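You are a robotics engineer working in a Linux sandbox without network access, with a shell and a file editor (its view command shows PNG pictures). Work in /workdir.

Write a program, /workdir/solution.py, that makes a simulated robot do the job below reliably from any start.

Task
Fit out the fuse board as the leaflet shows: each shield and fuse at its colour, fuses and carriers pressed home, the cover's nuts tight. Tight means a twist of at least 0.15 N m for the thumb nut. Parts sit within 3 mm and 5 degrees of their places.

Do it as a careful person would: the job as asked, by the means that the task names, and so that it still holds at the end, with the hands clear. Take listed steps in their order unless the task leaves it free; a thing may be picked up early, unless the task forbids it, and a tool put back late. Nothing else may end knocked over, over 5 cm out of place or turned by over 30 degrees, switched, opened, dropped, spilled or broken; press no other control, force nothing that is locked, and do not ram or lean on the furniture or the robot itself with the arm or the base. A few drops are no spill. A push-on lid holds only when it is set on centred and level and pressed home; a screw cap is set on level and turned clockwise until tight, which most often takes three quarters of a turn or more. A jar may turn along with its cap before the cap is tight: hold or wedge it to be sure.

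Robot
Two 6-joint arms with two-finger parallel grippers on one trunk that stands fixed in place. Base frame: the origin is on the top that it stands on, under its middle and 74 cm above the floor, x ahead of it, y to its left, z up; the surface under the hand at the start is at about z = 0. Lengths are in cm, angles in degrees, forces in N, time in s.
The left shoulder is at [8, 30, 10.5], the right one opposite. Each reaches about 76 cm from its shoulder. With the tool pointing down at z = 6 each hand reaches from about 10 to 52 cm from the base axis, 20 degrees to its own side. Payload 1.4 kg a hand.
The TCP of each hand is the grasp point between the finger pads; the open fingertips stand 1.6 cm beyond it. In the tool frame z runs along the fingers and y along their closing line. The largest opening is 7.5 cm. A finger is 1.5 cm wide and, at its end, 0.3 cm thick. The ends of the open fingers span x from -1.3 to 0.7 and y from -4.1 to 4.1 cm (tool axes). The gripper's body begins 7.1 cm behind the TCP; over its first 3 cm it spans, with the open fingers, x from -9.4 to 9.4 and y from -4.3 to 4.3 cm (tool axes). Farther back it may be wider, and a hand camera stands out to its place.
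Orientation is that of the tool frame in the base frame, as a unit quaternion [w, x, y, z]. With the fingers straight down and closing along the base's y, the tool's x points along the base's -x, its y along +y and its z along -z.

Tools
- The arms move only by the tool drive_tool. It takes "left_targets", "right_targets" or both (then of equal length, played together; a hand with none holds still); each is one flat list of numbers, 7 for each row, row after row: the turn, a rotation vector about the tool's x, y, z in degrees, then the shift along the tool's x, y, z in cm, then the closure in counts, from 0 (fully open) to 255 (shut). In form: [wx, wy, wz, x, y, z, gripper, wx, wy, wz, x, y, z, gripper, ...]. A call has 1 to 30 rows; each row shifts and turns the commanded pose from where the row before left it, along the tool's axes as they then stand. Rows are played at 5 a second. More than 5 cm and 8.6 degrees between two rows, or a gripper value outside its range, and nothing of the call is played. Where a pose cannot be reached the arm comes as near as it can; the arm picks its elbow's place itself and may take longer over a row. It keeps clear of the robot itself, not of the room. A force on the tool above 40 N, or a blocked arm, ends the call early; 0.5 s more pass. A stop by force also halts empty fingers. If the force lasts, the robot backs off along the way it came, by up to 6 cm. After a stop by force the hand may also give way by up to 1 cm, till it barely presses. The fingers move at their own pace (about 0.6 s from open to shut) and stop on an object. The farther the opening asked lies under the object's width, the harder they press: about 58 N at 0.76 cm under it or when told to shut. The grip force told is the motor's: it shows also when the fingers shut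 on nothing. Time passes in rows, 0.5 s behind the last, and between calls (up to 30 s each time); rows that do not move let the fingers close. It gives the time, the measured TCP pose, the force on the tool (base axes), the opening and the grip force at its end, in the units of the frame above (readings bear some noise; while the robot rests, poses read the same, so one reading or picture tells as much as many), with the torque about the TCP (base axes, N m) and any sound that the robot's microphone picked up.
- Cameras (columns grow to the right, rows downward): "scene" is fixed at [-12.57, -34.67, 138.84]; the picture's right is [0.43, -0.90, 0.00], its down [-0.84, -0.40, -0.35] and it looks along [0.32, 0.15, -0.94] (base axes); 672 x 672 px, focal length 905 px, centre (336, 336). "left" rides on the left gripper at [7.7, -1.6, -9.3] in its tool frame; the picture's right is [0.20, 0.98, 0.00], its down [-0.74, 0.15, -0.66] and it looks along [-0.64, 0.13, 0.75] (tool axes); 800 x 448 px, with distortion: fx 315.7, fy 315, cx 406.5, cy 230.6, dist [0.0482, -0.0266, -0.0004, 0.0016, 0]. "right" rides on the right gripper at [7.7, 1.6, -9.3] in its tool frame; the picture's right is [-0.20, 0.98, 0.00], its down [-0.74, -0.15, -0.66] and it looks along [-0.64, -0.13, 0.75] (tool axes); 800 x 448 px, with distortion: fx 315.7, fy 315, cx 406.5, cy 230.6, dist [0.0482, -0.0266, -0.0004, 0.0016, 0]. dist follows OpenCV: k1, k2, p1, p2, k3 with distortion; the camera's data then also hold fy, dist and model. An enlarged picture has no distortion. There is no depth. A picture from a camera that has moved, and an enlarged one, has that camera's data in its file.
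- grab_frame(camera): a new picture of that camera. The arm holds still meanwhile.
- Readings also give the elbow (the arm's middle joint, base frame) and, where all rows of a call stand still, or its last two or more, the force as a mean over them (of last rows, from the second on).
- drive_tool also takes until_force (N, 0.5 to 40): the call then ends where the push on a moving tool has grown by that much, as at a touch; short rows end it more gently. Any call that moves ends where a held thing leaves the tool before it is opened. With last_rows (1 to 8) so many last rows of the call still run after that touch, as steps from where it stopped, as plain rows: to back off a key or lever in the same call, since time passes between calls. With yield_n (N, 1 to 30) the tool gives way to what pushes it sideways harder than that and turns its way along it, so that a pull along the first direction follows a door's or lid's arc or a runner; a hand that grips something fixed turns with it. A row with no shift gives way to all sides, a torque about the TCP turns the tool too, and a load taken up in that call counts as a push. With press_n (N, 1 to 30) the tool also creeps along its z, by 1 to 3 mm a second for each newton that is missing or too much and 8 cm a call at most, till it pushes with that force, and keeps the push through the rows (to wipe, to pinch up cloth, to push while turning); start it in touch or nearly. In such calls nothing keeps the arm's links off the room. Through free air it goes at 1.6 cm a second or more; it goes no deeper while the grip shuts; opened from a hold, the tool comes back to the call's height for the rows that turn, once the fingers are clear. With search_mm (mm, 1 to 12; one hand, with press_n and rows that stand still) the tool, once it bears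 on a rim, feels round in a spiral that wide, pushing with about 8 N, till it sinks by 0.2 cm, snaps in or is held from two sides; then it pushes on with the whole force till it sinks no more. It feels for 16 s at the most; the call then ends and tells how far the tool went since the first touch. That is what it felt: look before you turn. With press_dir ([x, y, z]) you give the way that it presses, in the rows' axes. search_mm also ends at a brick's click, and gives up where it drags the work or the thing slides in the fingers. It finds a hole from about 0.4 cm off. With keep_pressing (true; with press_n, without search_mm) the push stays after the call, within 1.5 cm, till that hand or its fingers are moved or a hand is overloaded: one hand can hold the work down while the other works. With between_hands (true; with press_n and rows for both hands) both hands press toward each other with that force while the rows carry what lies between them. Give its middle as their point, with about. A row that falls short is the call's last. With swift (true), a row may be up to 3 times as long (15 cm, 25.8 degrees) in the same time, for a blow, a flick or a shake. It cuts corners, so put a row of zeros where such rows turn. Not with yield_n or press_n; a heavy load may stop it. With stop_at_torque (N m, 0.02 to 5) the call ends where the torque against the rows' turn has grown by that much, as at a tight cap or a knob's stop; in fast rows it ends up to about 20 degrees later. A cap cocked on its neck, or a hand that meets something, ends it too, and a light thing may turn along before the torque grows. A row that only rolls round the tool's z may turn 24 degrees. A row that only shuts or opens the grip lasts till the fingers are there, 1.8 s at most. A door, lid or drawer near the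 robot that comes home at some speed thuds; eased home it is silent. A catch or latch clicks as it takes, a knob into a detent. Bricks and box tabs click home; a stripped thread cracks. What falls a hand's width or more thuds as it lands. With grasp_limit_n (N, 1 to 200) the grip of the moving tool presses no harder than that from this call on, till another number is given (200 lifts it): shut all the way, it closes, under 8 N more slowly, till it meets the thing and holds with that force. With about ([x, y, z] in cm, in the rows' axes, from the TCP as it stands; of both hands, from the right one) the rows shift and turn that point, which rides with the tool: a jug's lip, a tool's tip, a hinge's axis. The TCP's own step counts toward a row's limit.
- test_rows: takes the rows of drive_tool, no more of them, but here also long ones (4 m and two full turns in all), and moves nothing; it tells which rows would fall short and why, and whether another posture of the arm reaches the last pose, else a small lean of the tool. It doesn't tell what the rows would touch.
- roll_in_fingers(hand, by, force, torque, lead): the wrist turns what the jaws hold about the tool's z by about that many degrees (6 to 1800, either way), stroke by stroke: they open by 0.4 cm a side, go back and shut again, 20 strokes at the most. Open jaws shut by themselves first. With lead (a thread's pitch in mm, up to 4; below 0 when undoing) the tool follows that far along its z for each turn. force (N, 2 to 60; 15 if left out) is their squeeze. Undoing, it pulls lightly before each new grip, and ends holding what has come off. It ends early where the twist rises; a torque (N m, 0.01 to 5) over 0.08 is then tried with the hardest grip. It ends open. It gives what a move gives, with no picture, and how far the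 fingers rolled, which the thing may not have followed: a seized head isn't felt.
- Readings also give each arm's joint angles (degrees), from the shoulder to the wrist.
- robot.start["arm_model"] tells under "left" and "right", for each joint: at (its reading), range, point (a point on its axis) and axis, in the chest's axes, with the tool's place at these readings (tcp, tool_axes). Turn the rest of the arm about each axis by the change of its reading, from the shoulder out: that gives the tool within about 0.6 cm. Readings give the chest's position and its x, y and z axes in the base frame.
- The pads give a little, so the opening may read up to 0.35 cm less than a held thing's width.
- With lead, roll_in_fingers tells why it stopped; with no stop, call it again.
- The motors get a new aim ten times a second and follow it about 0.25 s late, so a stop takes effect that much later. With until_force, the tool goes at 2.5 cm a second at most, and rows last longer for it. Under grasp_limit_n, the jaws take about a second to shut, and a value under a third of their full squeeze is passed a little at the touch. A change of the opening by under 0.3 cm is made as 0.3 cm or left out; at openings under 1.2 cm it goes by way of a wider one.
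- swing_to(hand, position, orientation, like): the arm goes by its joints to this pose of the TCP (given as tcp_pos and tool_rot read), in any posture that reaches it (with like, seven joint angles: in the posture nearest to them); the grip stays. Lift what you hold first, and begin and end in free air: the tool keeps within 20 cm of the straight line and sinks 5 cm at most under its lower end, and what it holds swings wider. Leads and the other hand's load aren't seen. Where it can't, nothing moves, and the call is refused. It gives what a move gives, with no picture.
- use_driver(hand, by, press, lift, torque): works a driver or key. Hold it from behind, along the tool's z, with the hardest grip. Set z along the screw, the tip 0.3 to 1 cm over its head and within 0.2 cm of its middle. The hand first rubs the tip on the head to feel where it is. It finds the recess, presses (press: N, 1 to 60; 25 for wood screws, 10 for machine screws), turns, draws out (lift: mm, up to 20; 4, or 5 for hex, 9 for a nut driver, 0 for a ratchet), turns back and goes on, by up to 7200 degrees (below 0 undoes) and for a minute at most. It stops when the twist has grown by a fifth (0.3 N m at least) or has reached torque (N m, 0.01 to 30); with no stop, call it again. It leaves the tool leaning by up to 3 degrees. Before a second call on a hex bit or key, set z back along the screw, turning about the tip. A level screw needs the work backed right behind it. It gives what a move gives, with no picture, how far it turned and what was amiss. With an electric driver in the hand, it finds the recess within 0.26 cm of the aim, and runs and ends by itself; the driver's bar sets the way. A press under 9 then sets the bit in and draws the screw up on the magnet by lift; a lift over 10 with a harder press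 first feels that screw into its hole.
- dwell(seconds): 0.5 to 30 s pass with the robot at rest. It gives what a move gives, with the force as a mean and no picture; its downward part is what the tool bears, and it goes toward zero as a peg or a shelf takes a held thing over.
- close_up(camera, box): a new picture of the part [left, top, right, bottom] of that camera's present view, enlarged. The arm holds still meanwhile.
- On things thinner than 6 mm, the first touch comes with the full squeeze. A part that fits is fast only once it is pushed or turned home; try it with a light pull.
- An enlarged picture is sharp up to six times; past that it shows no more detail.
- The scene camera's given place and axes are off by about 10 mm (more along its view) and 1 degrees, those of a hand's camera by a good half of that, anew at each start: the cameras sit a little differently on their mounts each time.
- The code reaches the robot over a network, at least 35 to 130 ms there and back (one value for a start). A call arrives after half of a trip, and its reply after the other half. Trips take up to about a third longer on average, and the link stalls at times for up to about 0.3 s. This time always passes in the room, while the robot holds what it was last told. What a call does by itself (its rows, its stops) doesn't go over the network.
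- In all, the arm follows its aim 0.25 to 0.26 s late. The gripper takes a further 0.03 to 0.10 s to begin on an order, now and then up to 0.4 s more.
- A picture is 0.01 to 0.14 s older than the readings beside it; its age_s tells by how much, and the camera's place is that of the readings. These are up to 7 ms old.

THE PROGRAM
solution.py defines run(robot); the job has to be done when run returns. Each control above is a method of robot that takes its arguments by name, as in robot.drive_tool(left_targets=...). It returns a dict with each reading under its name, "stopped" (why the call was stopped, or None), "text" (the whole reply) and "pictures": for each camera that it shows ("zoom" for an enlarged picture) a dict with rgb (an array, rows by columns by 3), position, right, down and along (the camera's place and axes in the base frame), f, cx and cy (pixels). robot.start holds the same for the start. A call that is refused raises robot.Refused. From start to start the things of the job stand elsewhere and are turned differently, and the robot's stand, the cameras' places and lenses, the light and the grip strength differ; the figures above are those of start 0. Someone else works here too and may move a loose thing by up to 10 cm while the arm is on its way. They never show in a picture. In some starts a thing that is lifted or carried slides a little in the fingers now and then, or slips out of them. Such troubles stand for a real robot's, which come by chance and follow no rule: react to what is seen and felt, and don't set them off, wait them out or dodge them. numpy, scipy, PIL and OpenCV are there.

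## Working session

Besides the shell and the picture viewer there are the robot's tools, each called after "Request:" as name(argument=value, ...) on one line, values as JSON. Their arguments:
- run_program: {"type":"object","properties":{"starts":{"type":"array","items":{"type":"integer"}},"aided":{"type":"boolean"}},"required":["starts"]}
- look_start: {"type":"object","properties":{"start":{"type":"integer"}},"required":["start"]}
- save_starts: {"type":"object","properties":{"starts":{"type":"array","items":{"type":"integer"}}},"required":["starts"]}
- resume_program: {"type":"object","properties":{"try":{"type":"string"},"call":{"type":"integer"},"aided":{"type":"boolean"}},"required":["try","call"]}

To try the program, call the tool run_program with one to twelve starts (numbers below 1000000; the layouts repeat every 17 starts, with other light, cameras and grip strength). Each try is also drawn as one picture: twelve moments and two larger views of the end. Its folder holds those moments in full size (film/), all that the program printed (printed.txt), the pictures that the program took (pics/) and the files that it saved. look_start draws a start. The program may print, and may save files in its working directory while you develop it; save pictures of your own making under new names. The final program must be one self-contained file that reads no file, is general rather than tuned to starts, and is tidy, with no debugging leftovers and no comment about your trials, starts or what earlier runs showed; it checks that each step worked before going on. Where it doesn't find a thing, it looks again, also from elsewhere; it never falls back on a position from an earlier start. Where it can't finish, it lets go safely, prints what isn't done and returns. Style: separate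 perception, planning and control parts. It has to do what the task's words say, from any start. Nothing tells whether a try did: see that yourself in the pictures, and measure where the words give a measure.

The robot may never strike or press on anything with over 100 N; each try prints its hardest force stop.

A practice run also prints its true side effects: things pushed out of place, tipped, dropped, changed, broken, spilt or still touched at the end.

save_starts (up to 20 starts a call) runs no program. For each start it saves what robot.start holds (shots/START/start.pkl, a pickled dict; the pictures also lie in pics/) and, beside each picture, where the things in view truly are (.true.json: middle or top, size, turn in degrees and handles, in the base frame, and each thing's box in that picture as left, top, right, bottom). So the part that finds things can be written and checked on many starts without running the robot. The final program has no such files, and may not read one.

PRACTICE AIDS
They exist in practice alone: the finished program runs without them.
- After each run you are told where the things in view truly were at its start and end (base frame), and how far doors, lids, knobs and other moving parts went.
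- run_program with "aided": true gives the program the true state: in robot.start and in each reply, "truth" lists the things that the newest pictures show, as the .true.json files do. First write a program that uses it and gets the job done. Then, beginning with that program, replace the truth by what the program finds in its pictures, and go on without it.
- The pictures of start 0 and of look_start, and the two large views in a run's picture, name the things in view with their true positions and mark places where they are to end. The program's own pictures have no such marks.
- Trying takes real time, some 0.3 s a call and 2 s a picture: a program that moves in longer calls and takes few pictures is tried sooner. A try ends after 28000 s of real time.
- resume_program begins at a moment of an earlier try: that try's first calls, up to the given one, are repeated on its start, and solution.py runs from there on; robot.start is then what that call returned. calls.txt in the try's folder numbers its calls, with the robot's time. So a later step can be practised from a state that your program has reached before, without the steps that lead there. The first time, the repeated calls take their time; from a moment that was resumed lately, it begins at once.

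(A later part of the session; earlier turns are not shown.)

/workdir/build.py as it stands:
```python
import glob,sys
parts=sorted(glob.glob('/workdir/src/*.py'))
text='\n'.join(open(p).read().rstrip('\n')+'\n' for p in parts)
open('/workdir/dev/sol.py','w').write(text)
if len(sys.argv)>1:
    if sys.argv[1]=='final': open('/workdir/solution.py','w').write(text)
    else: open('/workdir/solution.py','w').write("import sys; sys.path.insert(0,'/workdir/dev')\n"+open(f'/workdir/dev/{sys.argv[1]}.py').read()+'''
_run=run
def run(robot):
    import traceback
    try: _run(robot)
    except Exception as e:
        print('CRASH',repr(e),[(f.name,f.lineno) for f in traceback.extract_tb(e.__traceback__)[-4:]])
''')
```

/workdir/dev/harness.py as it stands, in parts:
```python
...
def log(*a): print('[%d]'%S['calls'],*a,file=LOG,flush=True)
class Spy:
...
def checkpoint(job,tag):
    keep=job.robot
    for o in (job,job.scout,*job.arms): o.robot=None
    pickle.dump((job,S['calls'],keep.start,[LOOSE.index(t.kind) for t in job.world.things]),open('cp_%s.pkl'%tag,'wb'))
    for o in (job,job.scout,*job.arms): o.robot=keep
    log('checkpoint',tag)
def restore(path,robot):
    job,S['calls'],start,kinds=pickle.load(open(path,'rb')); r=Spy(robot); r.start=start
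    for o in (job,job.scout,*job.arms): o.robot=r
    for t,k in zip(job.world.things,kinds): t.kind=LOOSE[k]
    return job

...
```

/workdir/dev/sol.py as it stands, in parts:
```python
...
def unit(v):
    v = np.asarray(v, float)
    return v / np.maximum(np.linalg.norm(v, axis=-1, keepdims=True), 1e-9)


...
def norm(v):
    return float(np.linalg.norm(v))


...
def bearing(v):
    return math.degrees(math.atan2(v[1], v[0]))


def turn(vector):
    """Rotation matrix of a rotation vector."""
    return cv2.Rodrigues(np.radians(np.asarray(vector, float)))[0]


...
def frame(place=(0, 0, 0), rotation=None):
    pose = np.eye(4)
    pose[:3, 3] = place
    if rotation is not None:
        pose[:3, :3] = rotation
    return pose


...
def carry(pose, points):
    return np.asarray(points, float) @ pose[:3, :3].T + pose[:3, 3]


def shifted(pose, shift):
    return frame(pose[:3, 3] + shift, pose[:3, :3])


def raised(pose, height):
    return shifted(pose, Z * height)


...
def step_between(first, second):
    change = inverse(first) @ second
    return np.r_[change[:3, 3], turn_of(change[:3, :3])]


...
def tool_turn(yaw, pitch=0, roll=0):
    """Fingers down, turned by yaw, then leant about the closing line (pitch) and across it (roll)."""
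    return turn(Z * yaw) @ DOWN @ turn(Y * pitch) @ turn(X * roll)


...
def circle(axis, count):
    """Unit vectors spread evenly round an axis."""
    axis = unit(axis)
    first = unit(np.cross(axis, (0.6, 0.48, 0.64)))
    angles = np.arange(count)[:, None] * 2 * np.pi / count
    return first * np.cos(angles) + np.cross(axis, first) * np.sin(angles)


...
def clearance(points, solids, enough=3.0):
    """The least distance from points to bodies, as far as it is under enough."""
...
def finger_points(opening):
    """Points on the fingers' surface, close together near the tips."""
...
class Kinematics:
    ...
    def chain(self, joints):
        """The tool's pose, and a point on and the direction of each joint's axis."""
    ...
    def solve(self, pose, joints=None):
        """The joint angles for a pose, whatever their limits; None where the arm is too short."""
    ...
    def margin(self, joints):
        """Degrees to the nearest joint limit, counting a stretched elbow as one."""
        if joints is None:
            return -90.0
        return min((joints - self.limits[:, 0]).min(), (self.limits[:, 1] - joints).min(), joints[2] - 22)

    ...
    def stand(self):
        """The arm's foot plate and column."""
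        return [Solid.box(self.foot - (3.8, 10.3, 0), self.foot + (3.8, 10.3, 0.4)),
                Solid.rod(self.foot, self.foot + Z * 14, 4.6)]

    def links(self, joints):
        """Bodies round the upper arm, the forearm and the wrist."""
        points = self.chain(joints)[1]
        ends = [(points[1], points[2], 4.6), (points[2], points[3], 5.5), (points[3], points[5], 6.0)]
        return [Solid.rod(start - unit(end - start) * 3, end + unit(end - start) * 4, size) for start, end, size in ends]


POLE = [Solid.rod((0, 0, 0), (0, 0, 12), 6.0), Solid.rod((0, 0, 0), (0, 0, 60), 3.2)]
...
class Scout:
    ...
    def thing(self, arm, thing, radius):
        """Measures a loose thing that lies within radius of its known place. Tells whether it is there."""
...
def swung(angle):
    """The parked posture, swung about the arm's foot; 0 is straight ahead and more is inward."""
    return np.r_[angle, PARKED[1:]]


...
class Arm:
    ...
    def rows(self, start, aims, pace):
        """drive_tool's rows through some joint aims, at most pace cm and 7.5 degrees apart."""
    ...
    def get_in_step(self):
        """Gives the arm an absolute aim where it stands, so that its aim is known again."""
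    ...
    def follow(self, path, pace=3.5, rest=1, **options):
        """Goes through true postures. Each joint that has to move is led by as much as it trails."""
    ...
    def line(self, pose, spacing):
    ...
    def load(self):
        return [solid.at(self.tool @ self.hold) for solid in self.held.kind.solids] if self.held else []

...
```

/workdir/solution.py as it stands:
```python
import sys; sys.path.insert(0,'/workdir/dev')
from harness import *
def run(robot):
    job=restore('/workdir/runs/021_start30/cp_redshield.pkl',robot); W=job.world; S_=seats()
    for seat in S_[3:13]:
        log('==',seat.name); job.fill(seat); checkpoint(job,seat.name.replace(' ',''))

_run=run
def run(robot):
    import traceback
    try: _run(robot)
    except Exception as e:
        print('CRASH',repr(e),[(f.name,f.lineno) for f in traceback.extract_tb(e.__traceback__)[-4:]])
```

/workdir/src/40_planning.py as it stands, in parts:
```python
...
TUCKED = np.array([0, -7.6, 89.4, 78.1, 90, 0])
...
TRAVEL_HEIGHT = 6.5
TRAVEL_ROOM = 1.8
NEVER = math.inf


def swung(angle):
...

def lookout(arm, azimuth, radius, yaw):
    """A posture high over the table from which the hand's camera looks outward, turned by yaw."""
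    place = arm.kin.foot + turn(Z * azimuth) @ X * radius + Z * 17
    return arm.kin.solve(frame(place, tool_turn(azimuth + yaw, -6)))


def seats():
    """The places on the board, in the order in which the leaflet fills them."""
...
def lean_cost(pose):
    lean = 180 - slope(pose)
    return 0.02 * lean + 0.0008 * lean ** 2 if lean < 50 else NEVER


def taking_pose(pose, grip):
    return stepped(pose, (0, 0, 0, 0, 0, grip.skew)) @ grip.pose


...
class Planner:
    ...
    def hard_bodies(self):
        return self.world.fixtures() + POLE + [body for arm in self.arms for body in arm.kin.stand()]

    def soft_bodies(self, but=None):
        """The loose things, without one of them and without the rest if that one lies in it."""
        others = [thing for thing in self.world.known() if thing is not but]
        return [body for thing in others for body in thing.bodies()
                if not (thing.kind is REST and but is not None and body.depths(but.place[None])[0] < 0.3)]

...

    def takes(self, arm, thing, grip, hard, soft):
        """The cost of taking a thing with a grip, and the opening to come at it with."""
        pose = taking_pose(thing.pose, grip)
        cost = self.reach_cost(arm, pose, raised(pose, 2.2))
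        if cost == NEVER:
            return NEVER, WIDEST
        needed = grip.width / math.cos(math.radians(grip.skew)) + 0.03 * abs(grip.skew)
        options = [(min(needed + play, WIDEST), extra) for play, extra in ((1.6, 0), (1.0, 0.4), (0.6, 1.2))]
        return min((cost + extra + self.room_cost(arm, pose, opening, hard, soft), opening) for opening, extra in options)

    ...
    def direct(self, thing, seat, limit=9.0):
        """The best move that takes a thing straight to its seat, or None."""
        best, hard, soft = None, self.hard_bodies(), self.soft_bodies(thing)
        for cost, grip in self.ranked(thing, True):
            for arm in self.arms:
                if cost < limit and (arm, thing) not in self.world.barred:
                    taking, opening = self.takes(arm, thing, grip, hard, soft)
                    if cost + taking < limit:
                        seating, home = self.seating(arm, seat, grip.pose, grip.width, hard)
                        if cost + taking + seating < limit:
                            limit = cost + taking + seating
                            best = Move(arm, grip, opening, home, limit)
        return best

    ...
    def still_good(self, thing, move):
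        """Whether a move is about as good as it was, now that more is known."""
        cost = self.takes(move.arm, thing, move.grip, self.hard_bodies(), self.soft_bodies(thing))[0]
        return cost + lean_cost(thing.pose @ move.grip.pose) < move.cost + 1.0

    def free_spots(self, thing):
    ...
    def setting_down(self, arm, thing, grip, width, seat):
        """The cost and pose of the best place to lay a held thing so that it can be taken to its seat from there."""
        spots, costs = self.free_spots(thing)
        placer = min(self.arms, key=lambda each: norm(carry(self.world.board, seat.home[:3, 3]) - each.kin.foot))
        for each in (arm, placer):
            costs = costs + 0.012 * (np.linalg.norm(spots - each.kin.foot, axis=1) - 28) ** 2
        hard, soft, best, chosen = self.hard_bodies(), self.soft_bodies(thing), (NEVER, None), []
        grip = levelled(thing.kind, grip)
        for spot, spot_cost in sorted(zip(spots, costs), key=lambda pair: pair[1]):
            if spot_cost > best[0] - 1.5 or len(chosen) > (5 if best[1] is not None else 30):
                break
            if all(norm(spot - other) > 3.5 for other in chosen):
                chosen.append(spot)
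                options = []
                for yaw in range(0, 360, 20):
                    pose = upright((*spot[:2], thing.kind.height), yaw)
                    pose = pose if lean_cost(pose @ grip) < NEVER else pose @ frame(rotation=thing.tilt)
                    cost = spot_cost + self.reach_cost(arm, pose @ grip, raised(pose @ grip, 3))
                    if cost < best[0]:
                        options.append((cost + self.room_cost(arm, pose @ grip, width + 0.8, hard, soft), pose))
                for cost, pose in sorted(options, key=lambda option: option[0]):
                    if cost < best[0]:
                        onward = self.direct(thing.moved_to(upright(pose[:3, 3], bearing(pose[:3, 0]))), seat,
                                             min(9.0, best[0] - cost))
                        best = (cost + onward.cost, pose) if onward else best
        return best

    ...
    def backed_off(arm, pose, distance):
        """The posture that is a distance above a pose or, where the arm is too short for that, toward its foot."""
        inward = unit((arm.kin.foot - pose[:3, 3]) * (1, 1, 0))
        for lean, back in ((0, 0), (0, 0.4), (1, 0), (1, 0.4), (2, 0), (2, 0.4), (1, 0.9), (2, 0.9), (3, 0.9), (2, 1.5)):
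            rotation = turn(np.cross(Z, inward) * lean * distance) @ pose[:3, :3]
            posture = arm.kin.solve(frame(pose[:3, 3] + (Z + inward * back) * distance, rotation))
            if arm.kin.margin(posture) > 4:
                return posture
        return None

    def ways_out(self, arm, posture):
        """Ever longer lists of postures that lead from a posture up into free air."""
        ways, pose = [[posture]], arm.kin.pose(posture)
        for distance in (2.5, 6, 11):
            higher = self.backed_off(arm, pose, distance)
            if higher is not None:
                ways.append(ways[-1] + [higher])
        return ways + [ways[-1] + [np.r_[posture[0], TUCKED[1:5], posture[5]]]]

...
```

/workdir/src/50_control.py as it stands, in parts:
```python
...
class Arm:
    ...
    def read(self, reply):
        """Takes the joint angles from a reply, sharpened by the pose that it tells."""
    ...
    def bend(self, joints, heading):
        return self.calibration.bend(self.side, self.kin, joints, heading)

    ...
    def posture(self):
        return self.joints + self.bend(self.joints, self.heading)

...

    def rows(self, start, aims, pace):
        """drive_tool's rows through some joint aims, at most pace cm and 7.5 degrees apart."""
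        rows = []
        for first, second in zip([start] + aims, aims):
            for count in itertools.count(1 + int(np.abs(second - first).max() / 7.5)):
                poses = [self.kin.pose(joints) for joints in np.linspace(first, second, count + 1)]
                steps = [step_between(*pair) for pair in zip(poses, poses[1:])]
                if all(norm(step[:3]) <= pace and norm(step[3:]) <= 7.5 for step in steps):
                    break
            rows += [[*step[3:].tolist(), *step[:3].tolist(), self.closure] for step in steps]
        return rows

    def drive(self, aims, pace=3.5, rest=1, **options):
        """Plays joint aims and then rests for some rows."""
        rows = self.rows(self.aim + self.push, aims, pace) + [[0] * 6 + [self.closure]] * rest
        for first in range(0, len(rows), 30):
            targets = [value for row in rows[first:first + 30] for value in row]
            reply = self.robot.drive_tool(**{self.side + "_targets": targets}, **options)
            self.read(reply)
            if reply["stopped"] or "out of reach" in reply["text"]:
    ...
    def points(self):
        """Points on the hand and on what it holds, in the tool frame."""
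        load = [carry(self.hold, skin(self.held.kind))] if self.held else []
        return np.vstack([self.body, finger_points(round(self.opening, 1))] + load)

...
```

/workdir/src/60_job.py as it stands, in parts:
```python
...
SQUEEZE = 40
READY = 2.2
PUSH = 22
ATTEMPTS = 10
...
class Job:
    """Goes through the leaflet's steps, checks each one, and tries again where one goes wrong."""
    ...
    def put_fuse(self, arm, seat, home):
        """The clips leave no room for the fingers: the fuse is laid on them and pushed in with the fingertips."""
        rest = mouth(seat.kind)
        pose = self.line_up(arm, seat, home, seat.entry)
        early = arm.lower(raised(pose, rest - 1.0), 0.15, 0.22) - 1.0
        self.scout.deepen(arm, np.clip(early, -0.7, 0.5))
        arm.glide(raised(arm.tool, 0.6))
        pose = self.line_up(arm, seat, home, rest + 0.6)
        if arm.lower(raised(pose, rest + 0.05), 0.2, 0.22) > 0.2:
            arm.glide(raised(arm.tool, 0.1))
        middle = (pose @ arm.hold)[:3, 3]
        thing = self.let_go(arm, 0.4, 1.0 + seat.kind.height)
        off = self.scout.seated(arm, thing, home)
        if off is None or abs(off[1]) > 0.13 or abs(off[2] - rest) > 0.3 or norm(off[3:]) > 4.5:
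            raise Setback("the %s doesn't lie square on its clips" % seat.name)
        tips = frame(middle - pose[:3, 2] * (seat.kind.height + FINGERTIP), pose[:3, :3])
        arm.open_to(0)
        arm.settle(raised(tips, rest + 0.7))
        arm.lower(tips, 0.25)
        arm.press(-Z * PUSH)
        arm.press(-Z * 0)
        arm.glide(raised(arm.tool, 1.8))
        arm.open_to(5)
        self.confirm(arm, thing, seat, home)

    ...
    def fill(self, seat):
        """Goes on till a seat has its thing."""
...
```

```bash
cd /workdir && awk -F'[][]' '$2>=574 && $2<=612' runs/025_start30/log.txt | cut -c1-200; awk -F'[][]' '$2>=835 && $2<=856' runs/025_start30/log.txt | cut -c1-200; python3 - <<'E'
import pickle
from sys import path; path.insert(0,'dev')
from sol import *
np.set_printoptions(precision=1,suppress=True,linewidth=200)
job,_,start,_=pickle.load(open('runs/025_start30/cp_redcarrier.pkl','rb'))
arm=job.arms[1]; print(arm.kin.limits.tolist()); print(start['arm_model']['right'].keys())
E
```

```text
[574]    lower 0.05 z 9.19 F [-0.1  0.2  1.2]
[578]    board r 0.87 [ 32.69 -29.18   0.01] slope 0.2 yaw -89.1 off [ 0.04  0.01  0.01 -0.07  0.17 -0.06] B [ 32.69 -29.12 -89.02]
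[579]    seated r 0.14 [ 32.74 -34.29   7.8 ] slope 0.2 yaw -89.1 
[579] >> seated green fuse None [([32.6, -35.1, 9.7], 109.0, [1.7, 3.5, 1.6])]
[579] !! Trying again: the green fuse doesn't lie square on its clips
[580]    observe 0.0s 
[581]    observe 0.0s 
[582]    observe 0.0s 
[583]    observe 1.3s 
[595]    observe 3.8s green fuse [13.7, -58.0, 0.8] 0.62
[595]    choose green fuse [ 13.66 -57.98   0.83] right cost 1.2 open 4.1 skew 0 lean 0 direct
[598]    observe 0.1s green fuse [12.7, -59.0, 0.8] 0.84
[599]    thing r 0.90 [ 12.76 -59.08   0.72] slope 0.0 yaw 142.1 
[601]    thing r 0.93 [ 12.82 -59.1    0.74] slope 0.7 yaw 141.8 
[607]    held r 0.95 [ 12.81 -59.02   2.94] slope 0.1 yaw 142.7 grip [   0.05   -0.03    1.42   -0.3    -0.28 -179.66] w 3.42
[835]    seated r 0.89 [ 32.63 -30.71   6.9 ] slope 0.1 yaw 90.7 
[835] >> seated carrier [ 0.15 -0.04  0.18  0.17 -0.12 -0.15] [([32.5, -31.7, 6.8], 90.0, [2.7, 4.6, 3.2])]
[835] checkpoint redcarrier
[835] == green carrier
[835]    choose carrier [ 12.88 -42.83   1.75] right cost 0.3 open 6.2 skew 0 lean 0 direct
[840]    observe 0.1s 
[841]    thing r 0.86 [ 12.92 -42.89   1.89] slope 1.2 yaw 18.8 
[843]    thing r 0.71 [ 12.87 -42.85   1.78] slope 1.2 yaw 18.8 
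[844] !! Trying again: the right arm stopped: out of reach
[845]    choose carrier [ 12.86 -42.83   1.75] right cost 0.3 open 6.2 skew 0 lean 0 direct
[848]    observe 0.1s 
[849]    thing r 0.87 [ 12.91 -42.88   1.85] slope 1.1 yaw 18.8 
[851]    thing r 0.74 [ 12.87 -42.81   1.71] slope 0.7 yaw 18.8 
[852] !! Trying again: the right arm stopped: out of reach
[853]    choose carrier [ 12.87 -42.79   1.69] right cost 0.3 open 6.2 skew 0 lean 0 direct
[854] !! Trying again: the right arm stopped: out of reach
[854]    choose carrier [ 12.87 -42.79   1.69] right cost 0.3 open 6.2 skew 0 lean 0 direct
[855] !! Trying again: the right arm stopped: out of reach
[855]    choose carrier [ 12.87 -42.79   1.69] right cost 0.3 open 6.2 skew 0 lean 0 direct
[856] !! Trying again: the right arm stopped: out of reach
[856]    choose carrier [ 12.87 -42.79   1.69] right cost 0.3 open 6.2 skew 0 lean 0 direct
[[-148.0, 173.0], [-88.0, 118.0], [2.0, 175.0], [-88.0, 88.0], [2.0, 178.0], [-118.0, 118.0]]
dict_keys(['at', 'range', 'point', 'axis', 'slides', 'tcp', 'tool_axes'])
```

```bash
cd /workdir && sed -i 's/thing = self.let_go(arm, 0.4, 1.0 + seat.kind.height)/thing = self.let_go(arm, 0.9, 1.0 + seat.kind.height)/' src/60_job.py && cat > dev/e_9.py <<'E'
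from harness import *
def run(robot):
    job=Job(Spy(robot)); out=[]; rng=np.random.default_rng(0)
    for arm in job.arms[::-1]:
        arm.get_in_step(); arm.follow([swung(0)],rest=2); here=arm.kin.pose(arm.aim); n=0
        while n<(420 if arm.side=='right' else 130):
            az=rng.uniform(-100,100); r=rng.uniform(7,24); z=rng.uniform(1.5,11)
            pose=frame(arm.kin.foot+turn(Z*az)@X*r+Z*z,tool_turn(az+rng.uniform(-125,125),rng.uniform(-35,35),rng.uniform(-12,12)))
            q=arm.kin.solve(pose)
            if arm.kin.margin(q)<3: continue
            n+=1; mid=[arm.kin.pose(np.r_[q[0]*k,arm.aim[1:5],q[5]*k]) for k in(0,.5,1)]+[pose]; rows=[]
            for a,b in zip(mid,mid[1:]): s=step_between(a,b); rows+=[*s[3:].tolist(),*s[:3].tolist(),0]
            try: o=job.robot.test_rows(**{arm.side+'_targets':rows}); t=o['text']
            except robot.Refused as e: t='REF '+str(e)
            out.append((arm.side,q,pose,t))
    pickle.dump((robot.start['arm_model'],out),open('guard.pkl','wb'))
E
python3 build.py e_9
```

```text
(no output)
```

Request:
run_program(starts=[30])

```text
start 30: the program ran to its end; ended at 52 s after 554 calls; force stops 0; side effects: none; picture: runs/026_start30/film.png
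truly, at the start (base frame, cm): white fuse shield middle [34.3, -2.3, 0.5], turned 114.0 degrees; blue fuse shield middle [38.8, -13.6, 0.5], turned -92.0 degrees; red fuse shield middle [44.2, 5.6, 0.5], turned -83.0 degrees; green fuse shield middle [43.0, -3.3, 0.5], turned 97.0 degrees; fuse cover middle [34.9, -62.8, 2.6], turned -91.0 degrees; white cartridge fuse middle [41.7, -8.2, 0.3], turned 40.0 degrees; blue cartridge fuse middle [11.5, -7.9, 0.5], turned 126.0 degrees; red cartridge fuse middle [21.2, 8.4, 0.6], turned 73.0 degrees; green cartridge fuse middle [31.4, -8.0, 0.8], turned -23.0 degrees; fuse carrier middle [12.4, -43.4, 1.6], turned -162.0 degrees; fuse carrier middle [17.8, -54.8, 1.6], turned -13.0 degrees; fuse carrier middle [24.3, -58.7, 1.6], turned -12.0 degrees; fuse carrier middle [26.5, -73.0, 1.6], turned 113.0 degrees; thumb nut middle [33.1, 22.3, 0.7], turned 140.0 degrees; thumb nut middle [18.4, 13.0, 0.7], turned 28.0 degrees; fuse board leaflet middle [58.6, -38.3, 13.3], turned -107.0 degrees
truly, at the end (base frame, cm): white fuse shield middle [34.3, -2.3, 0.5], turned 114.0 degrees; blue fuse shield middle [38.8, -13.6, 0.5], turned -92.0 degrees; red fuse shield middle [44.2, 5.6, 0.5], turned -83.0 degrees; green fuse shield middle [43.0, -3.3, 0.5], turned 97.0 degrees; fuse cover middle [34.9, -62.8, 2.6], turned -91.0 degrees; white cartridge fuse middle [41.7, -8.2, 0.3], turned 40.0 degrees; blue cartridge fuse middle [11.5, -7.9, 0.5], turned 126.0 degrees; red cartridge fuse middle [21.2, 8.4, 0.6], turned 73.0 degrees; green cartridge fuse middle [31.4, -8.0, 0.8], turned -23.0 degrees; fuse carrier middle [12.4, -43.4, 1.6], turned -162.0 degrees; fuse carrier middle [17.8, -54.8, 1.6], turned -13.0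 degrees; fuse carrier middle [24.3, -58.7, 1.6], turned -12.0 degrees; fuse carrier middle [26.5, -73.0, 1.6], turned 113.0 degrees; thumb nut middle [33.1, 22.3, 0.7], turned 140.0 degrees; thumb nut middle [18.4, 13.0, 0.7], turned 28.0 degrees; fuse board leaflet middle [58.6, -38.3, 13.3], turned -107.0 degrees
```

```bash
cd /workdir; python3 - <<'E'
import pickle,re,collections
m,out=pickle.load(open('runs/026_start30/guard.pkl','rb'))
c=collections.Counter(re.sub(r'-?[\d.]+','#',t)[:330] for *_,t in out)
for k,v in c.most_common(9): print(v,k)
print([t for *_,t in out if 'itself' in t or 'own' in t][:2])
E
```

```text
348 every row is in reach
75 right hand would fall short: row # (row #: the arm would meet the robot's body; short by # cm and # degrees; no clear posture reaches the last pose from here; it does with the tool turned by [#, #, #] degrees about the base axes)
59 right hand would fall short: row # (row #: the arm would meet the robot's body; short by # cm and # degrees; no clear posture reaches the last pose from here)
21 left hand would fall short: row # (row #: the arm would meet the robot's body; short by # cm and # degrees; no clear posture reaches the last pose from here; it does with the tool turned by [#, #, #] degrees about the base axes)
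16 left hand would fall short: row # (row #: the arm would meet the robot's body; short by # cm and # degrees; no clear posture reaches the last pose from here)
10 right hand would fall short: row #, # (row #: the arm would meet the robot's body; short by # cm and # degrees; another posture of the arm reaches the last pose)
6 right hand would fall short: row #, # (row #: the arm would meet the robot's body; short by # cm and # degrees; no clear posture reaches the last pose from here; it does with the tool turned by [#, #, #] degrees about the base axes)
4 right hand would fall short: row #, # (row #: the arm would meet the robot's body; short by # cm and # degrees; no clear posture reaches the last pose from here)
3 right hand would fall short: row # (row #: the arm would meet the robot's body; short by # cm and # degrees; another posture of the arm reaches the last pose)
[]
```

```bash
cd /workdir && cat > dev/t_guard.py <<'E'
import sys,pickle,re; sys.path.insert(0,'/workdir/dev')
from sol import *
import matplotlib; matplotlib.use('Agg'); import matplotlib.pyplot as plt
E
python3 -c "import matplotlib" 2>&1; cat > dev/t_guard.py <<'E'
import sys,pickle,re; sys.path.insert(0,'/workdir/dev')
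from sol import *
np.set_printoptions(precision=1,suppress=True,linewidth=200)
job,_,start,_=pickle.load(open('/workdir/runs/025_start30/cp_redcarrier.pkl','rb'))
m,out=pickle.load(open('/workdir/runs/026_start30/guard.pkl','rb'))
A={a.side:a for a in job.arms}; rows=[]
im=np.full((700,2000,3),255,np.uint8)
for side,q,pose,t in out:
    if 'another posture' in t: continue
    a=A[side]; bad='short' in t; cam=carry(pose,a.nominal_mount[:3,3]); P=a.kin.chain(q)[1]
    sh=re.findall(r'short by ([\d.]+) cm',t); sh=float(sh[-1]) if sh else 0
    R=turn(Z*-bearing(carry(pose,(-4.4,0,-16.5))-a.kin.foot)); c=R@(cam-a.kin.foot); tcp=R@(pose[:3,3]-a.kin.foot)
    col=(0,0,255) if bad else (0,160,0)
    for k,(u,v) in enumerate([(np.hypot(*c[:2]),c[2]),(q[1]/4+15,q[2]/4-12),(c[0],c[1]+12)]): cv2.circle(im,(int(k*660+u*20+20),int(690-v*22)),3,col,-1)
    rows.append((bad,sh,q,c,tcp))
for k in range(3):
    for g in range(0,31,5): cv2.line(im,(k*660+g*20+20,0),(k*660+g*20+20,700),(200,200,200)); cv2.line(im,(k*660,690-g*22),(k*660+640,690-g*22),(200,200,200))
cv2.imwrite('/workdir/v/a.png',im)
print(A['right'].kin.chain(np.array([0,-20,140,50,90,0.]))[1]-A['right'].kin.foot)
E
python3 dev/t_guard.py
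```

```text
Traceback (most recent call last):
  File "<string>", line 1, in <module>
    import matplotlib
ModuleNotFoundError: No module named 'matplotlib'
[[ 0.   0.   6.4]
 [ 2.   0.  10.5]
 [-7.   0.  35.3]
 [17.2  0.  28.3]
 [22.4  0.  21.6]
 [19.1  0.  17.5]]
```

View /workdir/v/a.png

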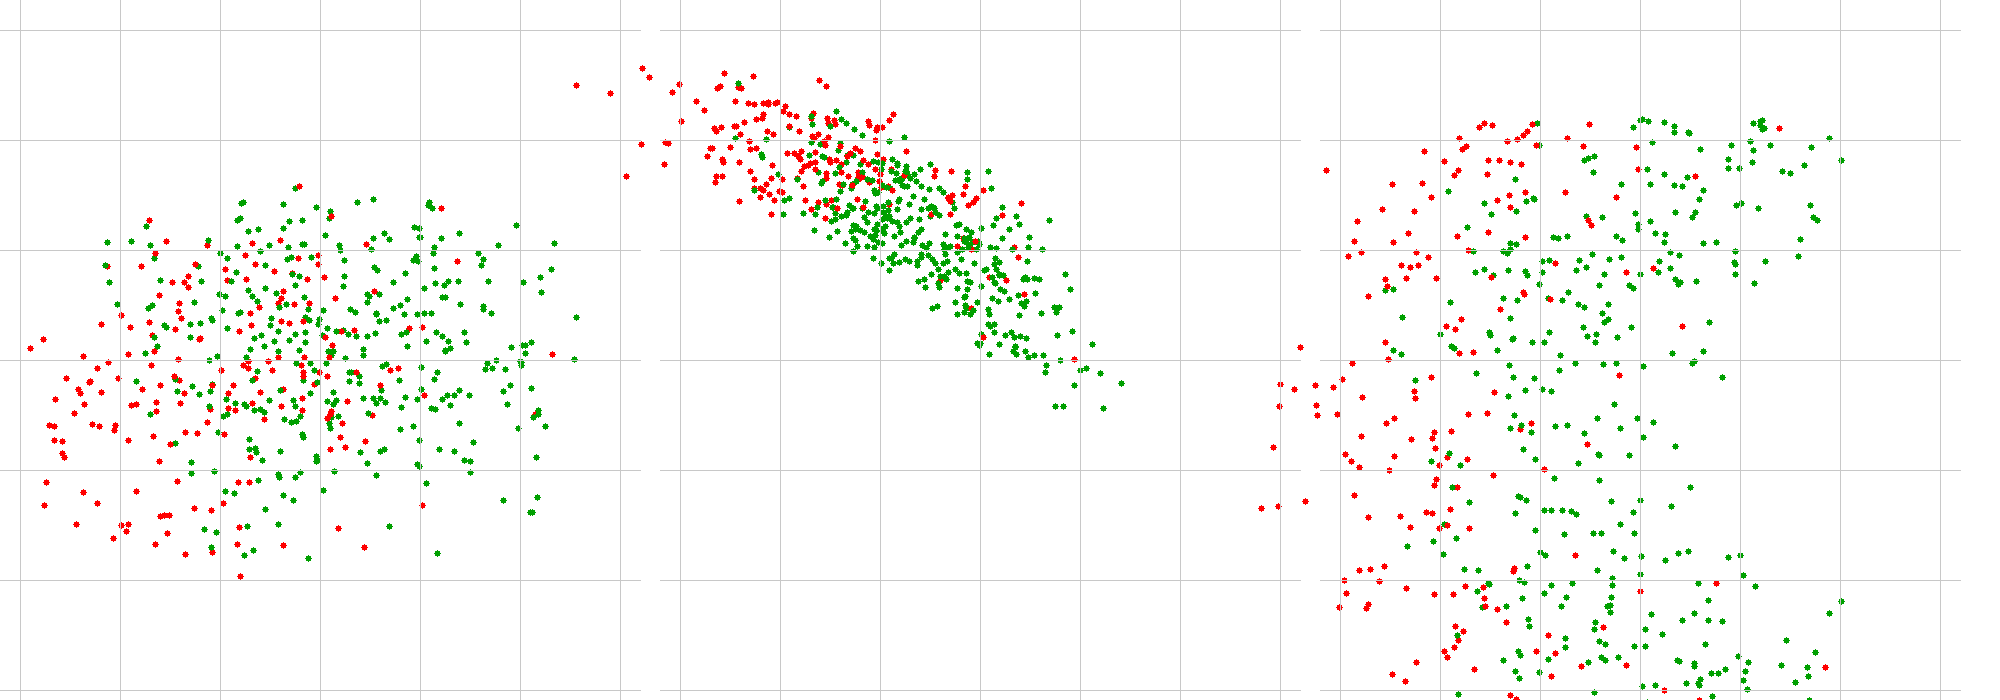

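```bash
cd /workdir && cat > dev/t_guard.py <<'E'
import sys,pickle,re; sys.path.insert(0,'/workdir/dev')
from sol import *
np.set_printoptions(precision=1,suppress=True,linewidth=200)
job,_,start,_=pickle.load(open('/workdir/runs/025_start30/cp_redcarrier.pkl','rb'))
m,out=pickle.load(open('/workdir/runs/026_start30/guard.pkl','rb'))
A={a.side:a for a in job.arms}; rows=[]
im=np.full((700,1500,3),255,np.uint8)
for side,q,pose,t in out:
    if 'another posture' in t or 'row 2' in t: continue
    a=A[side]; bad='short' in t; P=a.kin.chain(q)[1]
    sh=re.findall(r'short by ([\d.]+) cm',t); sh=float(sh[-1]) if sh else 0
    F=carry(pose,finger_points(7.5)); B=carry(pose,a.body); cam=carry(pose,a.nominal_mount[:3,3])
    plate,col=a.kin.stand(); up=a.kin.links(q)[0]
    f=[clearance(F,[plate],20),clearance(F,[col],20),clearance(B,[col],20),clearance(B,[up],20),clearance(np.vstack([F,B]),POLE,20)]
    rows.append((bad,sh,q,pose,np.array(f),side))
    s=1 if side=='right' else -1
    cv2.circle(im,(int(350-(pose[1,3]*s+30)*14),int(500-(pose[0,3]-6)*14)),3,(0,0,255) if bad else (0,160,0),-1)
    cv2.circle(im,(int(760+f[1]*30),int(600-f[2]*30)),3,(0,0,255) if bad else (0,160,0),-1)
cv2.line(im,(760,0),(760,700),0); cv2.line(im,(700,600),(1500,600),0); cv2.circle(im,(350,500),64,0)
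cv2.imwrite('/workdir/v/a.png',im); pickle.dump(rows,open('/tmp/g.pkl','wb'))
G=np.array([r[4] for r in rows if not r[0]]); print('free min',np.sort(G,0)[:4].T)
rest=[r for r in rows if r[0] and (r[4]>G.min(0)).all()]; print(len(rest),sum(r[0] for r in rows))
for r in sorted(rest,key=lambda r:-r[4].min())[:22]: print(r[5][0],r[1],r[2],r[3][:3,3],r[4])
E
python3 dev/t_guard.py
```

```text
free min [[ 0.6  1.3  1.3  1.5]
 [ 0.5  1.   1.3  1.4]
 [-0.8 -0.   0.1  0.4]
 [-2.5 -2.3 -2.2 -2. ]
 [-2.  -0.7 -0.4  0.3]]
59 171
l 1.2 [ 77.7 -22.1 150.6  47.1 112.5 -81.8] [19.6 16.6  3.3] [3.5 6.5 6.7 4.  5.9]
r 2.5 [ 61.    6.9 128.5  74.5  74.4  20. ] [  6.4 -17.    5.6] [3.3 4.5 5.8 4.1 5.7]
l 2.3 [ 46.2 -19.9 141.8  68.3  66.7  50.3] [ 6.3 15.7  7. ] [4.4 3.  4.5 3.4 6.7]
l 0.8 [ 57.6 -17.5 138.8  71.5  77.2 -95.3] [13.5 19.3  4. ] [2.6 3.7 5.7 3.9 8.4]
r 1.4 [-64.3 -25.4 139.6  71.7  74.7 -82. ] [ 11.5 -41.    5.4] [ 3.8  2.5  4.3  2.6 20. ]
r 1.3 [-91.2  -0.9 129.6  72.3  91.2  22.6] [  7.1 -42.    5.3] [ 2.7  5.1  3.5  2.3 20. ]
r 0.5 [-68.  -14.7 145.9  57.   80.6  64.9] [ 16.9 -39.1   1.8] [ 2.2  4.   5.6  3.3 20. ]
r 0.8 [-65.3   7.7 126.6  76.   83.6  16.7] [ 13.7 -39.3   5.5] [ 3.5  4.6  4.6  2.2 20. ]
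r 0.8 [  12.3  -33.9  143.7   71.9   70.8 -103.9] [ 18.1 -25.9   5.2] [ 4.   1.9  3.3  1.7 18.6]
l 1.2 [ -70.6  -32.8  142.7   71.3   87.3 -109. ] [ 7.4 44.   5.8] [ 3.7  1.6  3.1  1.8 20. ]
r 0.6 [  1.7 -27.5 139.7  76.1  85.2  92.3] [ 17.3 -23.9   6.8] [ 5.3  1.6  3.4  2.4 18. ]
r 2.7 [ 75.8 -30.3 151.   57.3 118.8  93.1] [ 13.5 -17.6   1.9] [1.5 3.2 4.5 1.8 4.7]
l 1.1 [ -0.6 -22.4 143.5  73.  107.2 -75.4] [15.5 39.1  6.3] [ 4.8  1.5  3.5  1.5 20. ]
r 1.2 [ 31.9 -22.  140.2  70.2  92.1 -44.4] [ 16.4 -27.9   5.5] [ 3.7  1.5  2.4  1.6 16.5]
r 1.3 [ 58.5 -45.2 159.5  38.6 112.5  43.4] [ 17.5 -18.1   1.7] [ 4.5  5.5  2.5  1.3 11.7]
r 0.9 [-32.6 -18.1 136.2  76.2  90.3  51.7] [ 15.9 -32.4   6.7] [ 5.4  1.3  3.1  2.3 20. ]
l 1.7 [  47.1  -26.3  141.4   77.    70.7 -104.2] [12.4 21.   5. ] [ 3.3  1.3  3.1  1.8 10.6]
r 2.4 [ 80.8 -24.3 142.1  69.  104.4 -35.4] [ 14.  -21.8   6.2] [3.5 1.3 2.1 1.3 8.3]
r 1.6 [-59.9 -15.2 141.6  60.9  96.3 -39.7] [  8.  -42.7   3.3] [ 1.2  3.8  3.2  2.3 20. ]
l 0.9 [-64.5 -35.1 143.1  73.4  97.7  95.7] [13.  39.7  5.7] [ 3.7  1.1  2.7  1.5 20. ]
r 2.7 [-39.4 -23.5 141.4  72.3  96.  -57. ] [  9.8 -40.1   5.8] [ 3.4  1.   2.8  1.5 20. ]
r 1.5 [ -5.3 -23.6 141.2  74.3  79.5  55.9] [ 15.4 -24.2   6.6] [ 4.7  1.   2.7  1.7 15.4]
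```

View /workdir/v/a.png

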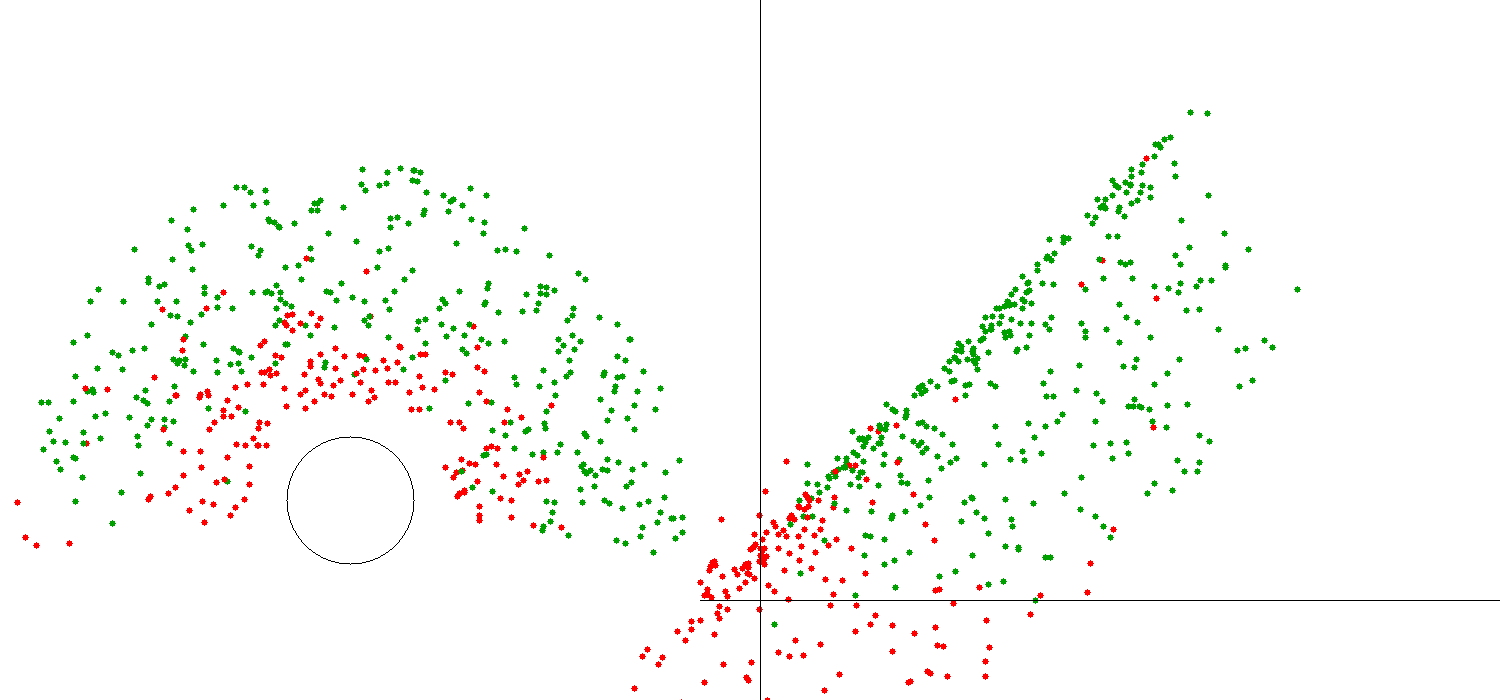

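```bash
cd /workdir && python3 - <<'E'
def sub(path,a,b,n=1):
    s=open(path).read(); assert a in s,(path,a); open(path,'w').write(s.replace(a,b,n))
sub('src/50_control.py','''    def rows(self, start, aims, pace):
        """drive_tool's rows through some joint aims, at most pace cm and 7.5 degrees apart."""
        rows = []
        for first, second in zip([start] + aims, aims):
            for count in itertools.count(1 + int(np.abs(second - first).max() / 7.5)):
                poses = [self.kin.pose(joints) for joints in np.linspace(first, second, count + 1)]
                steps = [step_between(*pair) for pair in zip(poses, poses[1:])]
                if all(norm(step[:3]) <= pace and norm(step[3:]) <= 7.5 for step in steps):
                    break
            rows += [[*step[3:].tolist(), *step[:3].tolist(), self.closure] for step in steps]
        return rows

    def drive(self, aims, pace=3.5, rest=1, **options):
        """Plays joint aims and then rests for some rows."""
        rows = self.rows(self.aim + self.push, aims, pace) + [[0] * 6 + [self.closure]] * rest
        for first in range(0, len(rows), 30):
            targets = [value for row in rows[first:first + 30] for value in row]
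            reply = self.robot.drive_tool(**{self.side + "_targets": targets}, **options)
''','''    def rows(self, aims, pace, angle=7.5):
        """drive_tool's rows through some joint aims, at most pace cm and angle degrees apart."""
        rows = []
        for first, second in zip([self.aim + self.push] + aims, aims):
            for count in itertools.count(1 + int(np.abs(second - first).max() / angle)):
                poses = [self.kin.pose(joints) for joints in np.linspace(first, second, count + 1)]
                steps = [step_between(*pair) for pair in zip(poses, poses[1:])]
                if all(norm(step[:3]) <= pace and norm(step[3:]) <= angle for step in steps):
                    break
            rows += [[*step[3:].tolist(), *step[:3].tolist(), self.closure] for step in steps]
        return rows

    def targets(self, rows):
        return {self.side + "_targets": [value for row in rows for value in row]}

    def may_go(self, path):
        """Whether the robot's guard against meeting itself would let the arm come down through some postures."""
        aims = [tucked(self.aim), tucked(path[0])] + [posture - self.bend(posture, np.zeros(6)) for posture in path]
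        try:
            return "fall short" not in self.robot.test_rows(**self.targets(self.rows(aims, 25, 50)))["text"]
        except self.robot.Refused:
            return False

    def drive(self, aims, pace=3.5, rest=1, **options):
        """Plays joint aims and then rests for some rows."""
        rows = self.rows(aims, pace) + [[0] * 6 + [self.closure]] * rest
        for first in range(0, len(rows), 30):
            reply = self.robot.drive_tool(**self.targets(rows[first:first + 30]), **options)
''')
sub('src/40_planning.py','''def lookout(''','''def tucked(posture):
    """The posture with the hand high and near, at the same bearing and roll."""
    return np.r_[posture[0], TUCKED[1:5], posture[5]]


def lookout(''')
sub('src/40_planning.py','[np.r_[posture[0], TUCKED[1:5], posture[5]]]]','[tucked(posture)]]')
sub('src/40_planning.py','''    def takes(self, arm''','''    def permitted(self, arm, pose):
        """Whether the hand may come down to a pose, with some room to spare, for all that the robot is near."""
        near = [body for body in POLE + arm.kin.stand() if clearance(carry(pose, arm.points()), [body], 9) < 8]
        if not near:
            return True
        closer = [shifted(pose, unit((body.middle - pose[:3, 3]) * (1, 1, 0)) * 0.5 - Z * 0.3) for body in near]
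        path = [self.backed_off(arm, pose, LOOK_HEIGHT)] + [arm.kin.solve(each) for each in [raised(pose, READY)] + closer]
        return all(posture is not None for posture in path) and arm.may_go(path)

    def takes(self, arm''')
sub('src/40_planning.py','''                        if cost + taking + seating < limit:
''','''                        if cost + taking + seating < limit and self.permitted(arm, taking_pose(thing.pose, grip)):
''')
sub('src/40_planning.py','''                    if cost + taking < limit:
                        limit = cost + taking
''','''                    if cost + taking < limit and self.permitted(arm, taking_pose(thing.pose, grip)):
                        limit = cost + taking
''')
sub('src/40_planning.py','''                    if cost < best[0]:
                        onward =''','''                    if cost < best[0] and self.permitted(arm, pose @ grip):
                        onward =''')
sub('src/40_planning.py','''        cost = self.takes(move.arm, thing, move.grip, self.hard_bodies(), self.soft_bodies(thing))[0]
        return cost + lean_cost(thing.pose @ move.grip.pose) < move.cost + 1.0''','''        cost = self.takes(move.arm, thing, move.grip, self.hard_bodies(), self.soft_bodies(thing))[0]
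        pose = taking_pose(thing.pose, move.grip)
        return cost + lean_cost(pose) < move.cost + 1.0 and self.permitted(move.arm, pose)''')
sub('src/40_planning.py','''        """The posture that is a distance above a pose or, where the arm is too short for that, toward its foot."""
        inward = unit((arm.kin.foot - pose[:3, 3]) * (1, 1, 0))
''','''        """The posture that is a distance above a pose, and farther in or out where the arm needs that."""
        inward = (arm.kin.foot - pose[:3, 3]) * (1, 1, 0)
        pose = shifted(pose, -unit(inward) * distance * 0.3 * (norm(inward) < 18))
        inward = unit(inward)
''')
sub('src/40_planning.py','TRAVEL_ROOM = 1.8\n','TRAVEL_ROOM = 1.8\nLOOK_HEIGHT = 6.5\nREADY = 2.2\n')
sub('src/40_planning.py','raised(pose, 2.2))','raised(pose, READY))')
sub('src/60_job.py','READY = 2.2\n','')
sub('src/60_job.py',', 6.5))',', LOOK_HEIGHT))',5)
E
cat > dev/e_8.py <<'E'
from harness import *
def run(robot):
    job=restore('/workdir/runs/025_start30/cp_redcarrier.pkl',robot); W=job.world; S_=seats()
    for seat in S_[11:13]:
        log('==',seat.name); job.fill(seat); checkpoint(job,seat.name.replace(' ',''))
E
python3 build.py e_8; python3 lint.py
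```

```text
(no output)
```

Request:
resume_program(try="025_start30", call=835, aided=true)

```text
start 30: the program ran to its end; ended at 1082 s after 206 calls; force stops 0; side effects: none; picture: runs/027_start30/film.png
truly, at the start (base frame, cm): white fuse shield middle [34.3, -2.3, 0.5], turned 114.0 degrees; blue fuse shield middle [38.8, -13.6, 0.5], turned -92.0 degrees; red fuse shield middle [44.2, 5.6, 0.5], turned -83.0 degrees; green fuse shield middle [43.0, -3.3, 0.5], turned 97.0 degrees; fuse cover middle [34.9, -62.8, 2.6], turned -91.0 degrees; white cartridge fuse middle [41.7, -8.2, 0.3], turned 40.0 degrees; blue cartridge fuse middle [11.5, -7.9, 0.5], turned 126.0 degrees; red cartridge fuse middle [21.2, 8.4, 0.6], turned 73.0 degrees; green cartridge fuse middle [31.4, -8.0, 0.8], turned -23.0 degrees; fuse carrier middle [12.4, -43.4, 1.6], turned -162.0 degrees; fuse carrier middle [17.8, -54.8, 1.6], turned -13.0 degrees; fuse carrier middle [24.3, -58.7, 1.6], turned -12.0 degrees; fuse carrier middle [26.5, -73.0, 1.6], turned 113.0 degrees; thumb nut middle [33.1, 22.3, 0.7], turned 140.0 degrees; thumb nut middle [18.4, 13.0, 0.7], turned 28.0 degrees; fuse board leaflet middle [58.6, -38.3, 13.3], turned -107.0 degrees
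truly, at the end (base frame, cm): white fuse shield middle [32.5, -24.9, 4.7], turned -91.0 degrees; blue fuse shield middle [32.4, -28.3, 4.7], turned 90.0 degrees; red fuse shield middle [32.5, -31.6, 4.7], turned -90.0 degrees; green fuse shield middle [32.5, -35.1, 4.7], turned -90.0 degrees; fuse cover middle [38.0, -54.9, 3.3], turned -93.0 degrees; fuse carrier middle [32.5, -35.1, 6.8], turned 90.0 degrees; fuse carrier middle [32.5, -24.9, 6.8], turned 90.0 degrees; fuse carrier middle [32.5, -28.3, 6.8], turned -90.0 degrees; fuse carrier middle [32.5, -31.7, 6.8], turned 90.0 degrees; thumb nut middle [33.1, 22.3, 0.7], turned 140.0 degrees; thumb nut middle [18.4, 13.0, 0.7], turned 28.0 degrees; fuse board leaflet middle [58.6, -38.3, 13.3], turned -107.0 degrees; large burner cap middle [21.5, 83.0, 0.6], turned -90.0 degrees; large burner base middle [39.5, 82.5, 1.2], turned -90.0 degrees
CRASH Setback("the cover couldn't be fitted") [('run', 11), ('run', 6), ('fill', 2007)]
```

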